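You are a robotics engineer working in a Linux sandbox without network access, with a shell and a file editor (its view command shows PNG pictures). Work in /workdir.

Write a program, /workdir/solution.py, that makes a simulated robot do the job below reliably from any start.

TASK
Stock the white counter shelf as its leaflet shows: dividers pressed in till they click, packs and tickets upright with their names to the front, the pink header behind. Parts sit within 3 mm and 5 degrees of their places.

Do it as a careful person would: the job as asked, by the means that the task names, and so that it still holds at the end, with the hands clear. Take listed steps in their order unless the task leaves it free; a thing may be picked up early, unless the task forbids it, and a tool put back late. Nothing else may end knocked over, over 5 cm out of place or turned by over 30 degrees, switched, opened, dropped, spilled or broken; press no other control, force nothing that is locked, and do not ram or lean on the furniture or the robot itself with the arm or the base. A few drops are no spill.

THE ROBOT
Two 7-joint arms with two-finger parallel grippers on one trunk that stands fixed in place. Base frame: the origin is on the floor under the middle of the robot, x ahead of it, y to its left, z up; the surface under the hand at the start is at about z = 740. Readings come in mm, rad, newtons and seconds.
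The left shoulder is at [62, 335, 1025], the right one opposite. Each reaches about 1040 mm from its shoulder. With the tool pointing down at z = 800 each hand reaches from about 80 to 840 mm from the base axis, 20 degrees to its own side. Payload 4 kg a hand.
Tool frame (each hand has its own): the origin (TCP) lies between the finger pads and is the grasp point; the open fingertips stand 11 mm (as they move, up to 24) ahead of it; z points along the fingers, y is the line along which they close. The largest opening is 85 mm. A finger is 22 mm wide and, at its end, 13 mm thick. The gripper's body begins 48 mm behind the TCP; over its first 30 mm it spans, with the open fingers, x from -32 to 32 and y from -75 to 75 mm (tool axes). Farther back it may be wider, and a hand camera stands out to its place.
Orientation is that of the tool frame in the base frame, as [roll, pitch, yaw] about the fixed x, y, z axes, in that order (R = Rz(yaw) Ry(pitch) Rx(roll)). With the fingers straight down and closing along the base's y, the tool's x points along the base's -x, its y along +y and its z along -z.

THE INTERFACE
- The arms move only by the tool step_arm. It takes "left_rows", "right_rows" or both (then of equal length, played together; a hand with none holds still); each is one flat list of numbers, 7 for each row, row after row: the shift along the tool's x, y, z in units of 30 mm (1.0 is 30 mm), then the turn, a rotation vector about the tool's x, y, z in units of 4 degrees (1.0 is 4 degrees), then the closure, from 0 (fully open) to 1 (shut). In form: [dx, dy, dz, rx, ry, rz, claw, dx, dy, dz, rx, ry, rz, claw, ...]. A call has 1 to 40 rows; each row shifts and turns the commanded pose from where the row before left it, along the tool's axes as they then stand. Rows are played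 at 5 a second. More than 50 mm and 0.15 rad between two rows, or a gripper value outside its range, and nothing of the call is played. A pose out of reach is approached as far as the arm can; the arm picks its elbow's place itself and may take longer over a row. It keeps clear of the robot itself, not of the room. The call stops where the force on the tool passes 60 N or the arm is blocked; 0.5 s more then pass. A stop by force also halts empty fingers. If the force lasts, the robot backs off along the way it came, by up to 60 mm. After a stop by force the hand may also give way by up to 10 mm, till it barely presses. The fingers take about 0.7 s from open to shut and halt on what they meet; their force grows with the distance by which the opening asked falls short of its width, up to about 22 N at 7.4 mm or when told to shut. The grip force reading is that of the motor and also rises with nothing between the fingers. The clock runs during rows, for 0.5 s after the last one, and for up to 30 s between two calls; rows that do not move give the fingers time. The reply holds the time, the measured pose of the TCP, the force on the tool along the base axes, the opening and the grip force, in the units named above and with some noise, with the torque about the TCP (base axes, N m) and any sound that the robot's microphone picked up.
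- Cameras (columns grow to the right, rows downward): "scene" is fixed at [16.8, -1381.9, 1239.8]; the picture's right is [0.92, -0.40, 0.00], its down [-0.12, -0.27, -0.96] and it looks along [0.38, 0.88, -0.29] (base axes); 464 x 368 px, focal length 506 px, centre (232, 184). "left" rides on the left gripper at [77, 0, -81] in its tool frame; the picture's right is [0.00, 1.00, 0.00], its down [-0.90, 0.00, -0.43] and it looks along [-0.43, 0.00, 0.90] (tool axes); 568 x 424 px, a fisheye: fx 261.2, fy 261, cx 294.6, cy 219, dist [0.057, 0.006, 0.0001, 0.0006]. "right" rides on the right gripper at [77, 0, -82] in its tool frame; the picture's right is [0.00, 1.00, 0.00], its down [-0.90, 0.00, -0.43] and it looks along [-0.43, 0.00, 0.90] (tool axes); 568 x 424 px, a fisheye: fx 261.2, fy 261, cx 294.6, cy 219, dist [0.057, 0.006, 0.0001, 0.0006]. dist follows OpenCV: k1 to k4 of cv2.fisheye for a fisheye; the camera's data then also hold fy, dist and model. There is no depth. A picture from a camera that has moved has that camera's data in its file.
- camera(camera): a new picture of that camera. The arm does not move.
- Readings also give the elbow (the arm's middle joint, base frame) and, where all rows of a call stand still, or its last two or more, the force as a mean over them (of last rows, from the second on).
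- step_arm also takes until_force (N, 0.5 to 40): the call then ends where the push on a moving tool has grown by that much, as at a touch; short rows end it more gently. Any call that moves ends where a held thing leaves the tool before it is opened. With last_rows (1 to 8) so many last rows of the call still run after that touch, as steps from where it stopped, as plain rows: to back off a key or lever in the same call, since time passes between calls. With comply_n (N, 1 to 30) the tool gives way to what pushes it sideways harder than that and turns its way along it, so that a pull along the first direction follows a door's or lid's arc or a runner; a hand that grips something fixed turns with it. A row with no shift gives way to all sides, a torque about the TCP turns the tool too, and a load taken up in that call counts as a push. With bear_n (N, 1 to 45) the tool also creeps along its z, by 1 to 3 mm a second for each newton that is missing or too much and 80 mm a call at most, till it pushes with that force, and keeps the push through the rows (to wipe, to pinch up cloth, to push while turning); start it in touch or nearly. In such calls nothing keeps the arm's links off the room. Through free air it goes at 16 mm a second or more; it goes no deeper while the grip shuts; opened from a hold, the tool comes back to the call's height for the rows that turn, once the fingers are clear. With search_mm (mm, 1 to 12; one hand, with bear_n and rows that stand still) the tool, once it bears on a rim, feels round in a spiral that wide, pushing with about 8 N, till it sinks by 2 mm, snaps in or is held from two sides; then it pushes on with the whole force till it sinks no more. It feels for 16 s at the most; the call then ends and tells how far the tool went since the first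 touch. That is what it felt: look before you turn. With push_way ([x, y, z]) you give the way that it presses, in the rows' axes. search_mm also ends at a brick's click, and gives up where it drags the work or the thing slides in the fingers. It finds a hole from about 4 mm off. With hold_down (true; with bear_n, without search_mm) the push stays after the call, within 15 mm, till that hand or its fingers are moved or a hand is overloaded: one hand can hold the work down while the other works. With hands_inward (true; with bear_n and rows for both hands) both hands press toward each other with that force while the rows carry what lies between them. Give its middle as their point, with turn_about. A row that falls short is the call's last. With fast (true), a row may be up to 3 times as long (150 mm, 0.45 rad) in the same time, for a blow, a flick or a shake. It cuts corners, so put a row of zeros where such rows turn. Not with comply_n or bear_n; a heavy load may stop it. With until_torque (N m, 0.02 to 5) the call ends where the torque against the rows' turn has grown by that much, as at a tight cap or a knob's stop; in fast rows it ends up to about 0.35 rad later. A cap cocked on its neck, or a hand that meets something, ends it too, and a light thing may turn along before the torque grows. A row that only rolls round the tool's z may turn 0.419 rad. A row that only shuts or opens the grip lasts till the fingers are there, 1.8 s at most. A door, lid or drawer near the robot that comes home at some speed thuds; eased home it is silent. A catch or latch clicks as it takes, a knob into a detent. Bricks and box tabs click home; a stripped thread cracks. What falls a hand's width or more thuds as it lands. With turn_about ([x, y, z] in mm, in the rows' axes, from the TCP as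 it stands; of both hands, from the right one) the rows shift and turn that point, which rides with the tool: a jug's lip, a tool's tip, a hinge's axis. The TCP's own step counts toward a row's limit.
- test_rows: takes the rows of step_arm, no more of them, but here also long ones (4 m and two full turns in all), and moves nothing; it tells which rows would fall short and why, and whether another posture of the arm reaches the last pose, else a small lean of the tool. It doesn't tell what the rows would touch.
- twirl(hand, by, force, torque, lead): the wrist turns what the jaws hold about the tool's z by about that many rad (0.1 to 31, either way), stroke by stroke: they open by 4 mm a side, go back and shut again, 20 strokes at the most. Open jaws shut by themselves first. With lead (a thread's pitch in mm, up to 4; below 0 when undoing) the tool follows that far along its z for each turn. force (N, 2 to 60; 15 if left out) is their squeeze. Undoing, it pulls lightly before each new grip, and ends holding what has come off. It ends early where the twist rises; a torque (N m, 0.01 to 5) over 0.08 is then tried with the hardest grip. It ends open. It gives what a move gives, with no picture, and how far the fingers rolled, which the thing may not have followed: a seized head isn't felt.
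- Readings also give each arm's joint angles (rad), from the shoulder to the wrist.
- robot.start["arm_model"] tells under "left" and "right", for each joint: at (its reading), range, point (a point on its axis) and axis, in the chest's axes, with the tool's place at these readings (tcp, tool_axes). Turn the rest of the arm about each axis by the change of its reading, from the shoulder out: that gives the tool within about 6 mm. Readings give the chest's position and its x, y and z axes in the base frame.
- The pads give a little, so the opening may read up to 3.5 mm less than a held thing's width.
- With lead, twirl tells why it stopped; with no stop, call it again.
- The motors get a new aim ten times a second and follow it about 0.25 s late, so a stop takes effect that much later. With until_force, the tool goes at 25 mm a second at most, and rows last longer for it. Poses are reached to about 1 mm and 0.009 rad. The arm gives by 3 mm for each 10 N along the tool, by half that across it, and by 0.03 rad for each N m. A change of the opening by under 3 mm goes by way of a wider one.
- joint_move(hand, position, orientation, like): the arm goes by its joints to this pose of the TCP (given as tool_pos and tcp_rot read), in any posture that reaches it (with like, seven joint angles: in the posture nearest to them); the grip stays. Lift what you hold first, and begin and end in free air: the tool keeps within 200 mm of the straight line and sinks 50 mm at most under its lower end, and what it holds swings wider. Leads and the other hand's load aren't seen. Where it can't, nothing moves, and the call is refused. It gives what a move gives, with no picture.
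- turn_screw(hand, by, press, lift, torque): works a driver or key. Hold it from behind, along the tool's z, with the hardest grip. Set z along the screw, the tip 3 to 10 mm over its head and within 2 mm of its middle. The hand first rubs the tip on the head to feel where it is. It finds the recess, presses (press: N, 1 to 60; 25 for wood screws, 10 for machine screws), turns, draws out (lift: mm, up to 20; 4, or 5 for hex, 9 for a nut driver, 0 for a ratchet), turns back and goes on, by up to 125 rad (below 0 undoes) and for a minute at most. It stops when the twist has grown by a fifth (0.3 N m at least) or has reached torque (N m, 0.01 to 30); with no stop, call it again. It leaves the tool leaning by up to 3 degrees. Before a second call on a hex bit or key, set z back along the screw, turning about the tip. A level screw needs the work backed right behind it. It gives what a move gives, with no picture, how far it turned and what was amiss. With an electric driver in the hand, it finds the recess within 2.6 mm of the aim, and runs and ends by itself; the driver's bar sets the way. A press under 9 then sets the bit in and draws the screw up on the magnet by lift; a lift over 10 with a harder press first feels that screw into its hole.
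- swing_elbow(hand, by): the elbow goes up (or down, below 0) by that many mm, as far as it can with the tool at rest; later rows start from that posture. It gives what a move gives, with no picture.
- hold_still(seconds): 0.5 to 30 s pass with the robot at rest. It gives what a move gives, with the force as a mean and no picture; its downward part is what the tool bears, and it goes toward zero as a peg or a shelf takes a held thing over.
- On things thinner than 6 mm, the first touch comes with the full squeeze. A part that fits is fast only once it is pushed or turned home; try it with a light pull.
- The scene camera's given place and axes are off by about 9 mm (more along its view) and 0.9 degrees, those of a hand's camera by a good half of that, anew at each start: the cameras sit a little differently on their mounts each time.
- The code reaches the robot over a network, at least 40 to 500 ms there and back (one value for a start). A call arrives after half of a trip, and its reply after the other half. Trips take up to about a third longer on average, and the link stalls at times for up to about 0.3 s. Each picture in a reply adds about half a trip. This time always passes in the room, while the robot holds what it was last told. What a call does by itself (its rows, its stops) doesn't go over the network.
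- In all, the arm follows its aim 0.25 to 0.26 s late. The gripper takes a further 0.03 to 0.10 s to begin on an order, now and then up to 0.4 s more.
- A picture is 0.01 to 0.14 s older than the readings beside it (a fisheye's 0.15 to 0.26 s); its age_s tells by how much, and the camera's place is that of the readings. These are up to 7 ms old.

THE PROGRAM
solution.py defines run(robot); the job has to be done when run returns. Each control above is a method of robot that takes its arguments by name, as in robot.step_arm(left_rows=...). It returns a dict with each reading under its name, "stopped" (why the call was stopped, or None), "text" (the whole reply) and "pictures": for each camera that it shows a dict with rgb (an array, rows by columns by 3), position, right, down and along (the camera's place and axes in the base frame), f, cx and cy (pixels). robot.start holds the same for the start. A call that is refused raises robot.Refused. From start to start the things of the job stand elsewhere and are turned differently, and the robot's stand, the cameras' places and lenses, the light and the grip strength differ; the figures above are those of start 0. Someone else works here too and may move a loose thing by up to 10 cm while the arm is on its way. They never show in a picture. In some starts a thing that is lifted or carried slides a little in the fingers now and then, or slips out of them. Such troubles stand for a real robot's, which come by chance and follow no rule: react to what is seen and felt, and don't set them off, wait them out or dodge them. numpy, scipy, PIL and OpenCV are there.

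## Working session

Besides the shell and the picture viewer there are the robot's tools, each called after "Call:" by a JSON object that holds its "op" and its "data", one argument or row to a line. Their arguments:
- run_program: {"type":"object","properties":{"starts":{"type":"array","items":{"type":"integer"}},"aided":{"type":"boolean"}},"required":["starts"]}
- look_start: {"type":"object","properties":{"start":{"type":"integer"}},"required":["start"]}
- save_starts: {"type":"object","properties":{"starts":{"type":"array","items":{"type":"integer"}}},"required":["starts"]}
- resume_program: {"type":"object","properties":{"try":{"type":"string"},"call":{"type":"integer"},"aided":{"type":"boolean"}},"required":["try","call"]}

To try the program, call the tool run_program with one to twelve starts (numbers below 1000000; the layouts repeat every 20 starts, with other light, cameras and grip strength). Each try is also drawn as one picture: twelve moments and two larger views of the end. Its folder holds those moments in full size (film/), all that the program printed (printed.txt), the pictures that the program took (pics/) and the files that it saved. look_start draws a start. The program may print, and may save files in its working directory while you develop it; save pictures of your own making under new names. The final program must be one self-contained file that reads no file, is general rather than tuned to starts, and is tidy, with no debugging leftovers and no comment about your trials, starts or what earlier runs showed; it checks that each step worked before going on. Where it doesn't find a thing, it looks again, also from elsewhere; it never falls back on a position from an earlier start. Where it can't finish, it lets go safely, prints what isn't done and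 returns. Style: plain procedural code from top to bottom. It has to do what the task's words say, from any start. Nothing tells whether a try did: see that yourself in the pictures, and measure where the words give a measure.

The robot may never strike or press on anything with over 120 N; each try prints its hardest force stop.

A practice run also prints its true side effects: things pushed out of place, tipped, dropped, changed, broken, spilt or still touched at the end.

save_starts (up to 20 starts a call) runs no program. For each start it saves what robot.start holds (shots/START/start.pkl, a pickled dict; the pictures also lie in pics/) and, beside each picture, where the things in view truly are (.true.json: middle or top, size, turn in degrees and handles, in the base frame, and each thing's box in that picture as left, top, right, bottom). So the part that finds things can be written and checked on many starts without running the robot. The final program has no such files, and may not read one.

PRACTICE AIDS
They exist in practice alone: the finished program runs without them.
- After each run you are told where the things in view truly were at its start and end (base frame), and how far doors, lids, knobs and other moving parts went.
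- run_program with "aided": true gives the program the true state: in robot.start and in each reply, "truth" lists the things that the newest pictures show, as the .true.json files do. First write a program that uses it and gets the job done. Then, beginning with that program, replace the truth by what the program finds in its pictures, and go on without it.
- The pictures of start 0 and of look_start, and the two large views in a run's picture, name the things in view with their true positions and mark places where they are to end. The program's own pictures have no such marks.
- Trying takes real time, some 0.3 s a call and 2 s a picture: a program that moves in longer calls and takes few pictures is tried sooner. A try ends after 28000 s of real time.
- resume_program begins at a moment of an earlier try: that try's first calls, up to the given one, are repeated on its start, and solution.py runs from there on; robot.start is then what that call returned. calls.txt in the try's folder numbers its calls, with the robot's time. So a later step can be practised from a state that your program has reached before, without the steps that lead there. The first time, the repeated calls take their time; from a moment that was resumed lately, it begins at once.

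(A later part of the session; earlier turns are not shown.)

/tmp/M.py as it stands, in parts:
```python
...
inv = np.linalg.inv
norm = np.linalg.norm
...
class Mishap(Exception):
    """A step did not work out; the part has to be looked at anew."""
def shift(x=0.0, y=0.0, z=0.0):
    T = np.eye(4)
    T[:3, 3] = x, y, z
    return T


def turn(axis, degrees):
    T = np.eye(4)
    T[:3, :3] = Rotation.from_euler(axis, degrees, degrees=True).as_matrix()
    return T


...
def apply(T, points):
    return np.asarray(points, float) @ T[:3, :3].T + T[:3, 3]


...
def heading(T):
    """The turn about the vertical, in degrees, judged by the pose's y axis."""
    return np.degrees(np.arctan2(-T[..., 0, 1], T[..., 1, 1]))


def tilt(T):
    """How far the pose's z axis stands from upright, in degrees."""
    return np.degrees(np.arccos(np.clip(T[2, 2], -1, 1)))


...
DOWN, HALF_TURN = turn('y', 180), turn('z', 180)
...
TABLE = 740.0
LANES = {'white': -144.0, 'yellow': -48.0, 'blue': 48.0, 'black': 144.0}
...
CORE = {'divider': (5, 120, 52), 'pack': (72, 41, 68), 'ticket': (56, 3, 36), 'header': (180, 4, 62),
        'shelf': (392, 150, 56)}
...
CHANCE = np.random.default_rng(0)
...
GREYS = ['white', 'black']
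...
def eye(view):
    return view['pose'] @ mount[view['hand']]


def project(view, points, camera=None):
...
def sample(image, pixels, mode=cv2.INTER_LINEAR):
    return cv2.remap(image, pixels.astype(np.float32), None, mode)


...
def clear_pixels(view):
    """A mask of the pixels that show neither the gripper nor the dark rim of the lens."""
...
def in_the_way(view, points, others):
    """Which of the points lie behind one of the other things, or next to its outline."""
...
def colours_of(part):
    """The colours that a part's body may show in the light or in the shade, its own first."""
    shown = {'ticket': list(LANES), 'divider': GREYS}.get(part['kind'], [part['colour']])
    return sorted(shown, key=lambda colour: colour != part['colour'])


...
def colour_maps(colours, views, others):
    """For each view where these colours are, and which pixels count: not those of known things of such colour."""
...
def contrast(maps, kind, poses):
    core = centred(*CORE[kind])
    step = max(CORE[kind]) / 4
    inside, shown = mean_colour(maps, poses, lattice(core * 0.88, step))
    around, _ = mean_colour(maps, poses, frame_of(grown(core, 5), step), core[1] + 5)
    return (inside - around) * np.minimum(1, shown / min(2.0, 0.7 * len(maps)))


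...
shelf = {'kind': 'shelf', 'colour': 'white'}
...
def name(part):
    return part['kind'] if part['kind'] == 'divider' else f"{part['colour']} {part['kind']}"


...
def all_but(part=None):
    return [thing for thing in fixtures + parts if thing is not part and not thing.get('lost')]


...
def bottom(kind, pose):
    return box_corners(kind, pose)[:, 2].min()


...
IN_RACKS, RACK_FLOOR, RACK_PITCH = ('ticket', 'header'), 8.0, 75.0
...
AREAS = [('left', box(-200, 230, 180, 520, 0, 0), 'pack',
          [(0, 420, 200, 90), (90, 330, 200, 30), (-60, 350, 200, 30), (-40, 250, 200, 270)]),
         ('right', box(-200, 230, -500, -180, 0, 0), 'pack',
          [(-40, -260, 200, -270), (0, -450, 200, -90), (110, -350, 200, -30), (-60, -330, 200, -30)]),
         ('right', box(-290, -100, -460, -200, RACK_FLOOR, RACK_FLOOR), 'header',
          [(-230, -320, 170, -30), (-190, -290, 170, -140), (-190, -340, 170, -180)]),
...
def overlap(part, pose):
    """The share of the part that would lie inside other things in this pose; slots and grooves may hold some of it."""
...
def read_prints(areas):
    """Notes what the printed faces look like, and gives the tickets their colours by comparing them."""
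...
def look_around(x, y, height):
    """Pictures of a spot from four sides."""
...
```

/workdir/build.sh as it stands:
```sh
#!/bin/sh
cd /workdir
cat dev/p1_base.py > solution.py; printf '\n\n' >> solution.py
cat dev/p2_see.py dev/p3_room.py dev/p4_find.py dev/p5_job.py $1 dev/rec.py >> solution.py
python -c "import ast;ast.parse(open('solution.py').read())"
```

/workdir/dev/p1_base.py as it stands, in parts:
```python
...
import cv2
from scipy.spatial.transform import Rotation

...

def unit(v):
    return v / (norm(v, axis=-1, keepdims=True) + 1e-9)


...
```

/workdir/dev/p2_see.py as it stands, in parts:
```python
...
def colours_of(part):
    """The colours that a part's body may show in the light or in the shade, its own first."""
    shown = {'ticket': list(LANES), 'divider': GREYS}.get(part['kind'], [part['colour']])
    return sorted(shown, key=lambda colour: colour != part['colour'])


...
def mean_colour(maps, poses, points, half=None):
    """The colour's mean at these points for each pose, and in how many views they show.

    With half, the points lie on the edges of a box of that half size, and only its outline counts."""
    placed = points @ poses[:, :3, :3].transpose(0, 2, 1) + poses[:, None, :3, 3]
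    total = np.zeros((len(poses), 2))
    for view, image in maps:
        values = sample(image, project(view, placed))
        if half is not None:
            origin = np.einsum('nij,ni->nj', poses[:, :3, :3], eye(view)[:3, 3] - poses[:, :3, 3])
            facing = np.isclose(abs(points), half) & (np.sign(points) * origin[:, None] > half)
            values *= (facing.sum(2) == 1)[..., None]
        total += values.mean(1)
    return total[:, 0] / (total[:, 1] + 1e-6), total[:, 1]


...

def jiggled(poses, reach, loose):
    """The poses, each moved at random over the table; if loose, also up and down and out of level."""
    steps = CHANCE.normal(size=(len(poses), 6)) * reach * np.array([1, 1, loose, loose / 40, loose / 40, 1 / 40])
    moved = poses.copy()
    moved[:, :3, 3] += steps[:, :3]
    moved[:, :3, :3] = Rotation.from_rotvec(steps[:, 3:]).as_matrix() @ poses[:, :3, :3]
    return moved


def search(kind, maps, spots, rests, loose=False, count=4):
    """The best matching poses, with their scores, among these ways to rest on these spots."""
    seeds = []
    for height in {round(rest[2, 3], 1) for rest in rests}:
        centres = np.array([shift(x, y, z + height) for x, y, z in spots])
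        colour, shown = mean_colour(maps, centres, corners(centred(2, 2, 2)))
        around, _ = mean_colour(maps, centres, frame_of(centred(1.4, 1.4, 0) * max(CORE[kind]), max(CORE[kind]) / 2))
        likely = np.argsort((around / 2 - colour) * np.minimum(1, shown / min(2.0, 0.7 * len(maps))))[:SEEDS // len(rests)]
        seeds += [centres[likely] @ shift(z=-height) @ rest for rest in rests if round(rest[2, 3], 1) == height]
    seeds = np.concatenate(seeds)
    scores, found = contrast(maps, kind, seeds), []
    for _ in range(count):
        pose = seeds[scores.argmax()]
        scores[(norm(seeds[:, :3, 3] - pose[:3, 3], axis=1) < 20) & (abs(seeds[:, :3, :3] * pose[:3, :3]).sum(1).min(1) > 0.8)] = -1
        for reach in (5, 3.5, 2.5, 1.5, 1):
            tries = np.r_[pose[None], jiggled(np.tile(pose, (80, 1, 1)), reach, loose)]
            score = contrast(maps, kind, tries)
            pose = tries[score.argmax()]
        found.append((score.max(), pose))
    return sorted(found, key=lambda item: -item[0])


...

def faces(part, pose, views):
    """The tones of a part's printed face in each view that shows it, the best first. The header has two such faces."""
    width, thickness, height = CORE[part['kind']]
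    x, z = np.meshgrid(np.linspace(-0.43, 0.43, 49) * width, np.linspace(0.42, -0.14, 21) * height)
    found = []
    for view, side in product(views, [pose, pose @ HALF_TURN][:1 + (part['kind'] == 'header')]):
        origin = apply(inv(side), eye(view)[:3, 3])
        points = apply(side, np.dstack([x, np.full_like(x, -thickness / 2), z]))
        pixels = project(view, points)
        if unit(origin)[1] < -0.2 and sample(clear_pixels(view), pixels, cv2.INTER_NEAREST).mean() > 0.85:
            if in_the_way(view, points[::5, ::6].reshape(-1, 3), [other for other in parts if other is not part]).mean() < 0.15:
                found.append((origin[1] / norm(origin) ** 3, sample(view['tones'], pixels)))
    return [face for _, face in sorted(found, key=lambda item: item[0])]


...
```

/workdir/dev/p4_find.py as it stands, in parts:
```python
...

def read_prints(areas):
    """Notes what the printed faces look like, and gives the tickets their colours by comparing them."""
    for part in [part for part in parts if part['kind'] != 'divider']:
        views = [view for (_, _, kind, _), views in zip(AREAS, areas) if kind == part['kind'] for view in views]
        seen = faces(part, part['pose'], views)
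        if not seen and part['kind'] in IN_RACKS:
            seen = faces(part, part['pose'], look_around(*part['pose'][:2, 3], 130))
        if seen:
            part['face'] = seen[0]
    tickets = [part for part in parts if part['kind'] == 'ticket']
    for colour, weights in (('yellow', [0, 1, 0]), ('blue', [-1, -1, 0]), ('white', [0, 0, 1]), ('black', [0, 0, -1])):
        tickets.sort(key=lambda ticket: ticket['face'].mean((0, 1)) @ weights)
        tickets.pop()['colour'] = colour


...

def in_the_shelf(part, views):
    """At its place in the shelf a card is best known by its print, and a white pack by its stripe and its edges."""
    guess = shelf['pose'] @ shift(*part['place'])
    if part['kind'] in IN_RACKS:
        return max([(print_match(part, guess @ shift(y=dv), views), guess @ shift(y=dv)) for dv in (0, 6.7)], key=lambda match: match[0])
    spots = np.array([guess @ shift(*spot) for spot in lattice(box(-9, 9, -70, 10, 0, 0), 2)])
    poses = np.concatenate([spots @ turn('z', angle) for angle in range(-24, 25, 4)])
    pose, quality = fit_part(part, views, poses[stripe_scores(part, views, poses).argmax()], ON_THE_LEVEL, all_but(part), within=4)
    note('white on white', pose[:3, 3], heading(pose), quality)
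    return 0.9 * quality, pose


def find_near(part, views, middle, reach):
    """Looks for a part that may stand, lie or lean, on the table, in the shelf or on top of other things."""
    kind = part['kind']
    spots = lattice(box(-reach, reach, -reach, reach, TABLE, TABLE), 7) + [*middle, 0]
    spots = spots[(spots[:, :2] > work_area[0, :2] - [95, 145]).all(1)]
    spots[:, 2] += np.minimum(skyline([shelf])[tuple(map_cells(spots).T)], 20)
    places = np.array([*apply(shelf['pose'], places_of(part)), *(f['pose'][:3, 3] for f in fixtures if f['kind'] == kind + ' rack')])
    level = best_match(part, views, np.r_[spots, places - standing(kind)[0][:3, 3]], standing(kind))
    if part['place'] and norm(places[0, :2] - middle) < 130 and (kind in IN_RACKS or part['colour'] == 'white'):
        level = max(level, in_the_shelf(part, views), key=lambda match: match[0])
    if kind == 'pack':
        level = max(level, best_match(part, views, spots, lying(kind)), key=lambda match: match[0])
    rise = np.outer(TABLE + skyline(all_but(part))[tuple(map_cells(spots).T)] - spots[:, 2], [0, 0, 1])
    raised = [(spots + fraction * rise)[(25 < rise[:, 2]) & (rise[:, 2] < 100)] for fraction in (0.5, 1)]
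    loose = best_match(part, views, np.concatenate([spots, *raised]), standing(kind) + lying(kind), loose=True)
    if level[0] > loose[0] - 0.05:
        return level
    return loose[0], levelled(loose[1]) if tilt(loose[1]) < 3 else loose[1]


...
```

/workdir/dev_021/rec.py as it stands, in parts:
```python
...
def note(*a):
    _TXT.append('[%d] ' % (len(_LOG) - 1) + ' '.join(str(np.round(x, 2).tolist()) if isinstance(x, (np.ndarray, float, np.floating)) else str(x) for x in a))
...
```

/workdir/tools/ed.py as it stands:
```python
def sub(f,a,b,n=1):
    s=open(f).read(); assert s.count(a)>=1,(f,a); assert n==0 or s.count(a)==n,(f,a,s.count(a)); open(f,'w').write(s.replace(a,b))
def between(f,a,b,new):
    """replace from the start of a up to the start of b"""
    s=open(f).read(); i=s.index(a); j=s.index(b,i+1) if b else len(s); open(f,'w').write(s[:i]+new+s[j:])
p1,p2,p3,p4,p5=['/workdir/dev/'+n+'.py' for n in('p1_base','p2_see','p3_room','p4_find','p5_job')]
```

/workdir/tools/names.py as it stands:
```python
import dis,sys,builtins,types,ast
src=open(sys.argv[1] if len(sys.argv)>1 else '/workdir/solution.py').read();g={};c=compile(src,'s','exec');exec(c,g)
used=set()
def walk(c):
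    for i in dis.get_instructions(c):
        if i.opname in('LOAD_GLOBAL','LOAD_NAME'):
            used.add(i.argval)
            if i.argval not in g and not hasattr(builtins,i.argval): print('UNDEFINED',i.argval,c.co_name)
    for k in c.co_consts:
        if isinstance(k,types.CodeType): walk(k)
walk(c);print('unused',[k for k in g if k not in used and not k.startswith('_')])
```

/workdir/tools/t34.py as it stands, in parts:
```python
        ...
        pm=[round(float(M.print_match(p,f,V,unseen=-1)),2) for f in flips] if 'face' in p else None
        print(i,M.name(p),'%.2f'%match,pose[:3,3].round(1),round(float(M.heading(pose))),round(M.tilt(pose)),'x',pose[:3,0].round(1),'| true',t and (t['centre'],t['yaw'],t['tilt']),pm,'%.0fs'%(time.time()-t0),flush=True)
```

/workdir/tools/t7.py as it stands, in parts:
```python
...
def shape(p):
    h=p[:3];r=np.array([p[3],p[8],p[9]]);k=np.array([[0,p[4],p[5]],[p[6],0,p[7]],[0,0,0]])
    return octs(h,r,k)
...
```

View /workdir/view/a.png

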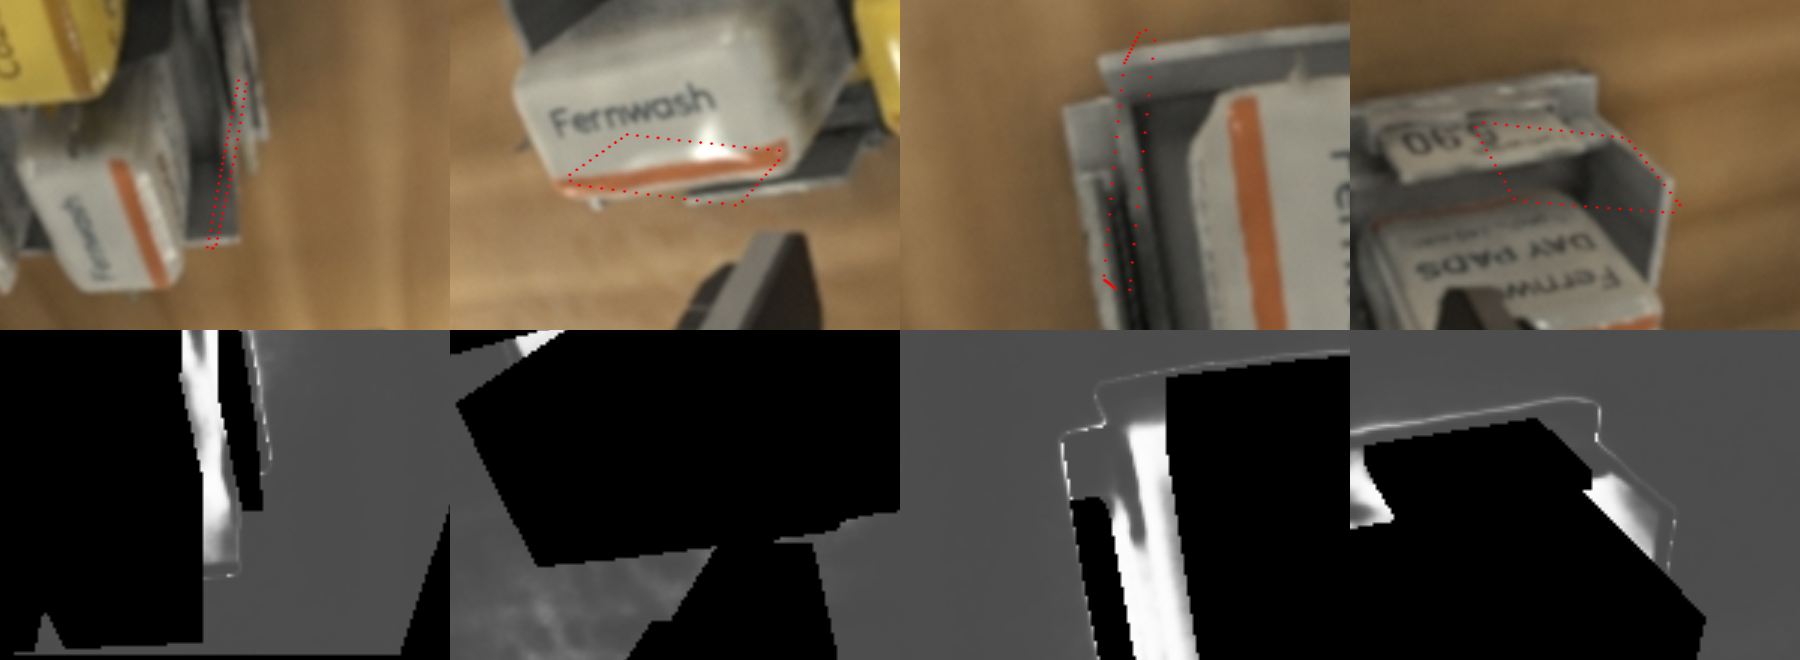

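```bash
cd /workdir/tools; cat > e3.py <<'E'
from ed import *
sub(p1,"from scipy.spatial.transform","from scipy.ndimage import gaussian_filter\nfrom scipy.spatial.transform")
sub(p1,"""def unit(v):""",'''def apply_each(poses, points):
    return points @ poses[:, :3, :3].transpose(0, 2, 1) + poses[:, None, :3, 3]


def unit(v):''')
sub(p2,"""    placed = points @ poses[:, :3, :3].transpose(0, 2, 1) + poses[:, None, :3, 3]
    total = np.zeros((len(poses), 2))
""","""    placed, total = apply_each(poses, points), np.zeros((len(poses), 2))
""")
sub(p2,"""    shown = {'ticket': list(LANES), 'divider': GREYS}.get(part['kind'], [part['colour']])
""","""    grey = part['colour'] in GREYS and part['kind'] != 'pack'
    shown = list(LANES) if part['colour'] == 'mixed' else GREYS if grey else [part['colour']]
""")
between(p2,"def jiggled","def search",'''def climb(scoring, pose, loose, reaches=(5, 3.5, 2.5, 1.5, 1)):
    """Moves a pose over the table while its score grows; if loose, also up and down and out of level. Gives score and pose."""
    for reach in reaches:
        steps = CHANCE.normal(size=(81, 6)) * reach * np.array([1, 1, loose, loose / 40, loose / 40, 1 / 40])
        steps[0] = 0
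        tries = np.tile(pose, (len(steps), 1, 1))
        tries[:, :3, 3] += steps[:, :3]
        tries[:, :3, :3] = Rotation.from_rotvec(steps[:, 3:]).as_matrix() @ pose[:3, :3]
        scores = scoring(tries)
        pose = tries[scores.argmax()]
    return scores.max(), pose


'''.replace('reaches=','spreads=').replace('for reach in reaches','for spread in spreads').replace('* reach *','* spread *'))
between(p2,"        for reach in (5, 3.5, 2.5, 1.5, 1):","    return sorted(found",'''        found.append(climb(lambda poses: contrast(maps, kind, poses), pose, loose))
''')
between(p2,"def faces",None,'''# Print. The upper part of a front face is sampled on a grid, given in fractions of the part's size.

FACE = np.dstack(np.broadcast_arrays(np.linspace(-0.43, 0.43, 49), -0.5, np.linspace(0.42, -0.14, 21)[:, None]))


def showing(part, pose, views):
    """The views that show a part's front in this pose, the best first."""
    points, found = apply(pose, FACE[::4, ::6].reshape(-1, 3) * CORE[part['kind']]), []
    for view in views:
        origin = apply(inv(pose), eye(view)[:3, 3])
        clear = sample(clear_pixels(view), project(view, points[None]), cv2.INTER_NEAREST)[0] > 0
        if unit(origin)[1] < -0.2 and (clear & ~in_the_way(view, points, [other for other in parts if other is not part])).mean() > 0.85:
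            found.append((origin[1] / norm(origin) ** 3, view))
    return [view for _, view in sorted(found, key=lambda item: item[0])]


def face_tones(kind, view, poses):
    points = apply_each(poses, FACE.reshape(-1, 3) * CORE[kind])
    return sample(view['tones'], project(view, points)).reshape(-1, *FACE.shape)


def lettering(tone):
    return gaussian_filter(tone[..., 2], 1.2, axes=(-2, -1)) - gaussian_filter(tone[..., 2], 6, axes=(-2, -1))


def print_match(part, pose, views, unseen=0.0):
    """How well the print that a part shows about this pose agrees with the print that it showed at first.

    The header has the same print on its back."""
    seen = [face_tones(part['kind'], view, side[None])[0] for side in [pose, pose @ HALF_TURN][:1 + (part['kind'] == 'header')]
            for view in showing(part, side, views)]
    known = lettering(part['face'])[2:-2, 2:-2]
    return max((cv2.matchTemplate(lettering(tone), known, cv2.TM_CCOEFF_NORMED).max() for tone in seen), default=unseen)


def print_scores(part, views, poses):
    """As print_match, but at exactly these poses, and as the mean of views that all show the face."""
    seen = lettering(np.array([face_tones(part['kind'], view, poses) for view in views])).reshape(len(views), len(poses), -1)
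    return (unit(seen) @ unit(lettering(part['face']).ravel())).mean(0)


def search_print(part, views, anchor):
    """The likeliest poses of a ticket that stands or leans near the anchor, found by its print in each view.

    One view tells the line of sight; along it, the ticket is put on each height that can bear it there."""
    grid = np.dstack(np.broadcast_arrays(np.arange(-130, 131), 0, np.arange(65, -66, -1)[:, None]))
    hits, poses = [], []
    for view, angle, lean in product(views, range(-30, 31, 15), range(-75, 46, 15)):
        plane, origin = anchor @ turn('z', angle) @ turn('x', lean), eye(view)[:3, 3]
        if unit(apply(inv(plane), origin))[1] < -0.25:
            pixels = project(view, apply(plane, grid))
            scores = cv2.matchTemplate(lettering(sample(view['tones'], pixels)), lettering(part['face']), cv2.TM_CCOEFF_NORMED)
            coloured = cv2.blur(sample(view['shares'][part['colour']] * clear_pixels(view), pixels), FACE.shape[1::-1], anchor=(0, 0))
            _, score, _, (column, row) = cv2.minMaxLoc(scores * (coloured[:scores.shape[0], :scores.shape[1]] > 70))
            hits.append((score, origin, plane @ shift(*grid[row, column] - FACE[0, 0] * CORE['ticket'])))
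    for (_, origin, pose), height in product(sorted(hits, key=lambda hit: -hit[0])[:3], (0, 10.5, 21)):
        sight = apply(pose, FACE.mean((0, 1)) * CORE['ticket']) - origin
        poses.append(shift(*sight * (TABLE + height - bottom('ticket', pose)) / sight[2]) @ pose)
    note('print hits', np.array(sorted([hit[0] for hit in hits])[::-1][:5]))
    return poses
''')
between(p4,"def read_prints","    tickets = [part",'''def read_prints(areas):
    """Notes what the printed faces look like, and gives the tickets their colours by comparing them."""
    for part in [part for part in parts if part['kind'] != 'divider']:
        views = showing(part, part['pose'], [view for area, views in zip(AREAS, areas) if area[2] == part['kind'] for view in views])
        if not views and part['kind'] in IN_RACKS:
            views = showing(part, part['pose'], look_around(*part['pose'][:2, 3], 130))
        twins = [other for other in parts if part['kind'] == 'pack' and name(other) == name(part) and 'face' not in other]
        for each in ([part] + twins) * bool(views):
            each['face'] = face_tones(part['kind'], views[0], part['pose'][None])[0]
    if any('face' not in part for part in parts if part['kind'] in IN_RACKS):
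        raise Mishap('a card cannot be read')
''')
between(p4,"def in_the_shelf","    spots = np.array([guess",'''def by_the_pockets(part, views, middle):
    """Against the stocked shelf a ticket's colour tells little, so there it is looked for by its print."""
    anchor = shelf['pose'] @ shift(apply(inv(shelf['pose']), [*middle, 0])[0], -82, 25)
    maps, matches = colour_maps(colours_of(part), views, all_but(part)), [(0, anchor)]
    for pose in search_print(part, views, anchor):
        shown = showing(part, pose, views)
        if shown:
            _, pose = climb(lambda poses: print_scores(part, shown, poses) + 0.2 * contrast(maps, 'ticket', poses),
                            pose, True, (3, 3, 2, 2, 1.5, 1, 1, 0.6, 0.4))
            matches.append((print_scores(part, shown, pose[None])[0] * (1 - 2.5 * overlap(part, pose)), pose))
            note('by print', pose[:3, 3], heading(pose), tilt(pose), len(shown), matches[-1][0])
    return max(matches, key=lambda match: match[0])


def in_the_shelf(part, views):
    """At its place in the shelf a card is best known by its print, and a white pack by its stripe and its edges."""
    guess = shelf['pose'] @ shift(*part['place'])
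    if part['kind'] in IN_RACKS:
        return print_match(part, guess, views), guess
''')
sub(p4,"""    if level[0] > loose[0] - 0.05:
""","""    if kind == 'ticket':
        loose = max(loose, by_the_pockets(part, views, middle), key=lambda match: match[0])
    if level[0] > loose[0] - 0.05:
""")
E
python e3.py; cd ..; ./build.sh; python tools/names.py; cd tools; sed -i "s/        print(i,M.name(p),/        for a in N:\n            if a[0] in ('by print','print hits') and os.environ.get('V'): print('     ',[np.round(x,2).tolist() if not isinstance(x,(str,bool)) else x for x in a])\n        print(i,M.name(p),/" t34.py
export V=1 OMP_NUM_THREADS=1 OPENBLAS_NUM_THREADS=1; (python t34.py "ticket" 021_start0 > /tmp/a.txt 2>&1 &  python t34.py "ticket" 021_start3  > /tmp/b.txt 2>&1; wait); cat /tmp/a.txt /tmp/b.txt
```

```text
unused []
021_start0 pack faces [True, False, True, True, True, False, True, True]
      ['print hits', [0.77, 0.63, 0.59, 0.57, 0.56]]
      ['by print', [421.81, -120.24, 756.72], -93.58, 2.22, 1, 0.86]
      ['by print', [418.54, -118.44, 765.04], -92.66, 4.8, 1, 0.8899999856948853]
      ['by print', [418.09, -118.17, 765.75], -92.51, 6.04, 1, 0.8799999952316284]
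      ['by print', [420.62, -119.47, 759.56], -91.71, 3.68, 1, 0.8899999856948853]
      ['by print', [417.56, -117.92, 766.66], -90.48, 2.11, 1, 0.8899999856948853]
      ['by print', [409.54, -114.3, 786.48], -87.05, 6.18, 1, 0.7799999713897705]
      ['by print', [419.49, -119.13, 760.39], -91.14, 3.73, 2, 0.6100000143051147]
      ['by print', [417.75, -118.39, 763.05], -86.15, 10.13, 2, 0.5600000023841858]
      ['by print', [409.82, -113.86, 782.64], -90.39, 4.74, 2, 0.550000011920929]
696 yellow ticket 0.89 [ 420.6 -119.5  759.6] -92 4 x [-0.  -1.  -0.1] | true ([421.0, -121.0, 758.0], -94.0, 0) [0.9, -1.0, -1.0, 0.32] 5s
      ['print hits', [0.5, 0.5, 0.49, 0.49, 0.48]]
      ['by print', [423.46, -89.24, 763.13], -106.69, 18.07, 3, 0.3700000047683716]
      ['by print', [422.93, -89.74, 761.92], -107.83, 19.28, 3, 0.3799999952316284]
      ['by print', [414.72, -75.28, 778.07], -107.74, 16.83, 3, 0.3700000047683716]
      ['by print', [422.74, -85.49, 758.95], -101.49, 2.61, 1, 0.49000000953674316]
      ['by print', [425.21, -88.62, 765.18], -103.02, 4.19, 1, 0.49000000953674316]
      ['by print', [417.56, -78.06, 782.82], -110.91, 4.41, 1, 0.5299999713897705]
705 yellow ticket 0.62 [ 421.3 -120.2  758. ] -94 0 x [-0.1 -1.   0. ] | true ([421.0, -121.0, 758.0], -94.0, 0) [0.86, -1.0, -1.0, 0.27] 4s
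      ['print hits', [0.68, 0.59, 0.59, 0.58, 0.57]]
      ['by print', [420.85, -119.77, 759.91], -94.57, 5.16, 1, 0.7900000214576721]
      ['by print', [419.18, -119.08, 766.1], -94.8, 9.25, 1, 0.7799999713897705]
      ['by print', [415.68, -117.17, 777.07], -93.6, 6.07, 1, 0.7599999904632568]
714 yellow ticket 0.79 [ 420.8 -119.8  759.9] -95 5 x [-0.1 -1.   0.1] | true ([421.0, -121.0, 758.0], -94.0, 0) [0.81, 0.31, -0.09, 0.28] 4s
      ['print hits', [0.81, 0.66, 0.65, 0.61, 0.61]]
      ['by print', [421.35, -119.75, 758.18], -93.91, 2.26, 1, 0.9399999976158142]
      ['by print', [420.86, -119.51, 759.68], -93.11, 4.46, 1, 0.9300000071525574]
      ['by print', [411.95, -116.56, 779.88], -92.6, 5.5, 1, 0.8500000238418579]
      ['by print', [420.19, -119.73, 759.51], -94.48, 6.76, 2, 0.6100000143051147]
      ['by print', [417.68, -118.33, 763.62], -87.21, 10.96, 2, 0.550000011920929]
      ['by print', [409.36, -116.49, 783.73], -96.92, 14.6, 2, 0.4699999988079071]
      ['by print', [421.24, -119.72, 758.34], -93.38, 1.77, 1, 0.9399999976158142]
      ['by print', [419.33, -119.3, 763.55], -95.53, 8.4, 1, 0.9100000262260437]
      ['by print', [414.66, -117.11, 774.26], -90.15, 7.31, 1, 0.8799999952316284]
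723 yellow ticket 0.94 [ 421.4 -119.8  758.2] -94 0 x [-0.1 -1.   0. ] | true ([421.0, -121.0, 758.0], -94.0, 0) [0.95, -1.0, -1.0, 0.32] 5s
      ['print hits', [0.6, 0.59, 0.57, 0.57, 0.57]]
      ['by print', [430.66, -332.34, 757.51], -101.19, 17.27, 2, 0.32]
      ['by print', [423.36, -325.43, 772.84], -103.14, 10.31, 2, 0.5699999928474426]
      ['by print', [424.49, -324.67, 779.88], -90.32, 4.14, 2, 0.6499999761581421]
829 black ticket 0.65 [ 424.5 -324.7  779.9] -90 4 x [-0. -1.  0.] | true ([424.0, -291.0, 769.0], -93.0, 0) [0.71, 0.42, 0.35, 0.22] 4s
      ['print hits', [0.56, 0.56, 0.55, 0.55, 0.54]]
      ['by print', [434.84, -314.43, 753.5], -95.17, 15.32, 1, 0.44]
      ['by print', [430.36, -318.35, 765.2], -97.69, 16.69, 2, 0.5]
      ['by print', [424.13, -324.11, 780.73], -88.77, 9.89, 2, 0.5400000214576721]
      ['by print', [420.72, -271.28, 770.21], -100.63, 29.46, 1, 0.6000000238418579]
      ['by print', [421.91, -270.75, 772.58], -99.54, 27.8, 1, 0.6000000238418579]
838 black ticket 0.66 [ 424.4 -291.2  769. ] -93 0 x [-0.1 -1.   0. ] | true ([424.0, -291.0, 769.0], -93.0, 0) [0.66, -0.0, -1.0, -1.0] 4s
      ['print hits', [0.59, 0.58, 0.56, 0.56, 0.54]]
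      ['by print', [438.19, -341.51, 744.77], -98.97, 13.09, 2, 0.08]
      ['by print', [424.13, -324.68, 780.05], -91.43, 5.18, 2, 0.6700000166893005]
      ['by print', [424.5, -324.42, 778.98], -91.04, 4.75, 2, 0.6600000262260437]
      ['by print', [418.4, -272.69, 765.79], -101.62, 27.64, 1, 0.6100000143051147]
      ['by print', [422.33, -269.07, 776.98], -102.15, 26.57, 1, 0.6000000238418579]
852 black ticket 0.67 [ 424.1 -324.7  780.1] -91 5 x [-0. -1.  0.] | true ([424.0, -291.0, 769.0], -93.0, 0) [0.79, 0.23, 0.33, 0.25] 5s
021_start3 pack faces [True, False, True, False, True, False, True, False]
      ['print hits', [0.58, 0.56, 0.56, 0.53, 0.53]]
      ['by print', [498.26, -150.32, 745.52], -85.34, 69.22, 2, 0.18]
      ['by print', [507.23, -160.07, 759.37], -134.81, 82.2, 2, 0.2199999988079071]
      ['by print', [506.33, -185.15, 764.37], -93.39, 41.01, 2, 0.2199999988079071]
      ['by print', [513.11, -193.35, 762.14], -95.22, 60.62, 2, 0.11]
514 blue ticket 0.43 [ 502.5 -192.8  769. ] -89 0 x [ 0. -1.  0.] | true ([469.0, -192.0, 741.0], -89.0, 90) [0.43, 0.32, 0.41, 0.19] 3s
      ['print hits', [0.6, 0.57, 0.56, 0.55, 0.54]]
529 blue ticket 0.15 [ 502.5 -192.8  769. ] -89 0 x [ 0. -1.  0.] | true ([452.0, -185.0, 741.0], -89.0, 90) [0.15, 0.32, 0.36, 0.31] 2s
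      ['print hits', [0.64, 0.62, 0.6, 0.6, 0.59]]
      ['by print', [494.08, -28.15, 747.83], -97.18, 23.81, 2, 0.21]
      ['by print', [477.57, -4.14, 769.56], -89.05, 31.7, 2, 0.3799999952316284]
      ['by print', [465.6, -24.11, 787.05], -89.52, 22.27, 2, 0.4000000059604645]
      ['by print', [508.03, 54.1, 755.11], -98.23, 3.61, 4, 0.28]
      ['by print', [488.04, 59.9, 774.17], -95.88, 14.32, 4, 0.3199999928474426]
      ['by print', [488.4, 59.46, 773.03], -95.98, 11.45, 4, 0.3199999928474426]
      ['by print', [504.2, 55.02, 752.45], -82.52, 80.85, 3, 0.36000001430511475]
      ['by print', [502.14, 55.15, 755.65], 113.72, 96.23, 3, 0.4300000071525574]
      ['by print', [491.57, 59.33, 770.17], -90.74, 80.16, 4, 0.23999999463558197]
578 white ticket 0.78 [336.6  -3.  766. ] -90 0 x [ 0. -1.  0.] | true ([337.0, -2.0, 766.0], -90.0, 0) [0.88, 0.35, -0.0, -0.08] 6s
      ['print hits', [0.59, 0.59, 0.59, 0.58, 0.58]]
      ['by print', [539.76, 64.23, 737.66], 176.42, 77.8, 1, -0.06]
      ['by print', [523.13, 8.63, 772.45], -105.12, 3.78, 3, 0.01]
      ['by print', [507.13, -37.72, 754.52], -68.37, 17.23, 2, 0.32]
      ['by print', [491.84, -36.98, 766.42], -61.67, 23.61, 2, 0.27000001072883606]
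      ['by print', [457.89, -35.02, 793.06], -72.61, 21.73, 2, 0.41999998688697815]
587 white ticket 0.84 [337.1  -3.  765.9] -90 0 x [ 0. -1. -0.] | true ([337.0, -2.0, 766.0], -90.0, 0) [0.91, 0.32, -0.1, -0.11] 5s
      ['print hits', [0.57, 0.55, 0.55, 0.54, 0.53]]
      ['by print', [514.91, 46.43, 757.05], -105.4, 19.91, 3, 0.38]
      ['by print', [510.7, 47.28, 761.01], -103.8, 13.51, 3, 0.43]
      ['by print', [485.74, 44.5, 784.6], -127.18, 12.41, 4, 0.25]
      ['by print', [532.31, 48.58, 751.71], -130.39, 2.99, 2, 0.23]
      ['by print', [515.28, 46.16, 760.08], -107.48, 22.42, 2, 0.47]
      ['by print', [480.92, 43.67, 793.53], -134.32, 30.19, 2, 0.46000000834465027]
      ['by print', [512.56, 47.33, 757.41], -96.01, 13.8, 4, 0.38]
      ['by print', [511.98, 48.21, 759.69], -91.59, 4.9, 4, 0.4300000071525574]
      ['by print', [494.98, 60.51, 778.2], -92.38, 8.09, 4, 0.23999999463558197]
596 black ticket 0.65 [338.2  72.1 762.8] -87 0 x [ 0.1 -1.   0. ] | true ([337.0, 73.0, 766.0], -90.0, 0) [0.86, 0.07, -0.01, -0.07] 6s
      ['print hits', [0.54, 0.53, 0.52, 0.52, 0.51]]
      ['by print', [530.13, -339.64, 782.47], -78.8, 3.54, 2, 0.3700000047683716]
614 black ticket 0.82 [ 438.4 -176.2  758. ] -89 0 x [ 0. -1.  0.] | true ([439.0, -176.0, 758.0], -89.0, 0) [-1.0, 0.11, -0.06, -1.0] 4s
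      ['print hits', [0.59, 0.54, 0.52, 0.51, 0.51]]
      ['by print', [438.8, -175.43, 754.62], -95.17, 25.55, 3, 0.25]
      ['by print', [436.02, -174.86, 763.24], -91.66, 24.15, 3, 0.28999999165534973]
      ['by print', [427.44, -172.83, 778.01], -103.97, 16.12, 3, 0.20999999344348907]
      ['by print', [501.66, -166.85, 759.19], -106.7, 18.27, 1, 0.5699999928474426]
      ['by print', [495.99, -166.42, 764.35], -110.52, 14.22, 1, 0.5600000023841858]
      ['by print', [486.72, -164.7, 776.0], -106.46, 23.57, 1, 0.5799999833106995]
623 black ticket 0.84 [ 438.8 -176.2  758. ] -89 0 x [ 0. -1.  0.] | true ([439.0, -176.0, 758.0], -89.0, 0) [0.92, 0.01, 0.07, -0.05] 5s
      ['print hits', [0.57, 0.57, 0.56, 0.56, 0.55]]
      ['by print', [499.09, -294.7, 762.17], -59.76, 27.23, 2, 0.35]
      ['by print', [498.12, -293.76, 766.49], -58.86, 19.94, 2, 0.3499999940395355]
      ['by print', [505.7, -297.92, 791.03], -56.55, 27.16, 2, 0.20000000298023224]
      ['by print', [510.92, -289.79, 767.85], -87.69, 1.94, 2, 0.7599999904632568]
      ['by print', [511.09, -289.74, 768.41], -89.16, 0.55, 2, 0.7900000214576721]
      ['by print', [505.03, -285.12, 781.41], -89.63, 3.75, 2, 0.47999998927116394]
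      ['by print', [517.47, -282.54, 750.53], -88.29, 4.65, 2, 0.29]
      ['by print', [511.11, -289.64, 768.36], -88.96, 0.39, 2, 0.7900000214576721]
      ['by print', [511.28, -290.5, 766.41], -92.89, 11.08, 2, 0.7300000190734863]
678 black ticket 0.79 [ 511.1 -289.6  768.4] -89 0 x [ 0. -1. -0.] | true ([511.0, -290.0, 769.0], -89.0, 0) [0.86, -1.0, -1.0, 0.07] 4s
      ['print hits', [0.61, 0.57, 0.56, 0.54, 0.53]]
      ['by print', [516.94, -295.14, 756.29], -93.75, 13.83, 2, 0.38]
      ['by print', [510.8, -289.6, 768.26], -90.35, 3.45, 2, 0.7900000214576721]
      ['by print', [504.32, -284.61, 780.15], -88.54, 2.83, 2, 0.5199999809265137]
      ['by print', [517.52, -280.9, 752.03], -79.1, 3.85, 2, 0.27]
      ['by print', [510.46, -289.85, 769.29], -90.02, 3.69, 2, 0.7900000214576721]
      ['by print', [504.95, -295.81, 780.77], -89.7, 5.03, 2, 0.4099999964237213]
687 black ticket 0.79 [ 510.5 -289.9  769.3] -90 4 x [-0.  -1.   0.1] | true ([511.0, -290.0, 769.0], -89.0, 0) [0.84, -1.0, -1.0, -0.01] 3s
      ['print hits', [0.67, 0.6, 0.56, 0.55, 0.54]]
      ['by print', [516.11, -295.0, 756.64], -96.11, 15.93, 2, 0.45]
      ['by print', [510.72, -289.29, 769.02], -85.94, 8.25, 2, 0.7400000095367432]
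      ['by print', [504.82, -284.7, 782.72], -88.65, 2.02, 2, 0.5400000214576721]
      ['by print', [509.28, -289.45, 767.0], -87.05, 11.35, 2, 0.6100000143051147]
      ['by print', [510.82, -289.67, 769.42], -88.14, 3.1, 2, 0.7799999713897705]
      ['by print', [502.71, -284.16, 779.47], -88.46, 17.72, 2, 0.4000000059604645]
      ['by print', [508.39, -289.39, 766.86], -85.32, 16.71, 2, 0.5699999928474426]
      ['by print', [508.74, -289.26, 765.5], -84.68, 17.13, 2, 0.5699999928474426]
      ['by print', [502.03, -283.82, 780.25], -86.74, 19.49, 2, 0.4099999964237213]
700 black ticket 0.78 [ 510.8 -289.7  769.4] -88 3 x [ 0. -1. -0.] | true ([511.0, -290.0, 769.0], -89.0, 0) [0.86, -1.0, -1.0, 0.02] 5s
      ['print hits', [0.58, 0.57, 0.55, 0.54, 0.53]]
      ['by print', [515.48, -294.76, 757.53], -95.32, 15.6, 2, 0.49]
      ['by print', [510.71, -289.9, 768.75], -89.14, 3.31, 2, 0.7599999904632568]
      ['by print', [504.85, -284.9, 783.49], -87.7, 2.35, 2, 0.5299999713897705]
      ['by print', [509.42, -265.24, 742.68], -110.09, 7.31, 2, 0.04]
709 black ticket 0.76 [ 510.7 -289.9  768.7] -89 3 x [ 0.  -1.   0.1] | true ([511.0, -290.0, 769.0], -89.0, 0) [0.91, -1.0, -1.0, 0.2] 4s
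      ['print hits', [0.6, 0.59, 0.58, 0.58, 0.58]]
      ['by print', [552.53, 68.17, 756.71], -145.83, 67.0, 1, 0.31]
      ['by print', [523.75, 11.07, 771.42], -103.32, 9.87, 3, -0.05]
      ['by print', [525.5, 34.53, 767.47], -111.46, 11.74, 3, 0.24]
718 white ticket 0.83 [336.7  -3.8 766. ] -90 0 x [ 0. -1.  0.] | true ([337.0, -3.0, 766.0], -90.0, 0) [0.89, 0.38, -0.02, -0.23] 4s
```

```bash
cd /workdir; ls; wc -l dev/*.py; ls tools; ls runs 2>/dev/null | tail -30
```

```text
build.sh
dev
dev_015
dev_016
dev_017
dev_021
pics
runs
shots
solution.py
start0
tools
view
   232 dev/p1_base.py
   490 dev/p2_see.py
   149 dev/p3_room.py
   309 dev/p4_find.py
   638 dev/p5_job.py
    56 dev/rec.py
    31 dev/x1.py
    61 dev/x10.py
    20 dev/x11.py
    36 dev/x12.py
    39 dev/x2.py
    22 dev/x3.py
    16 dev/x4.py
    55 dev/x5.py
    69 dev/x6.py
    37 dev/x7.py
    42 dev/x8.py
    72 dev/x9.py
    57 dev/xlib.py
  2431 total
a_.py
ba.py
check.py
e1.py
e2.py
e3.py
ed.py
ev.py
geo.py
h2.py
hist.py
ld.py
lib.py
mont.py
names.py
replay.py
shelffit.py
shelfmeas.py
small.py
t1.py
t10.py
t11.py
t12.py
t13.py
t14.py
t15.py
t16.py
t17.py
t18.py
t19.py
t2.py
t20.py
t21.py
t22.py
t23.py
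t24.py
t25.py
t26.py
t27.py
t3.py
t30.py
t31.py
t32.py
t33.py
t34.py
t35.py
t4.py
t5.py
t6.py
t7.py
t8.py
t9.py
truth.py
016_start1
016_start10
016_start14
016_start17
016_start2
016_start24
016_start26
016_start3
016_start5
016_start8
016_start9
017_start10
017_start12
017_start15
017_start16
017_start18
017_start19
017_start2
017_start26
017_start4
017_start7
017_start8
017_start9
018_start0
019_start0
020_start18
021_start0
021_start1
021_start11
021_start3
```

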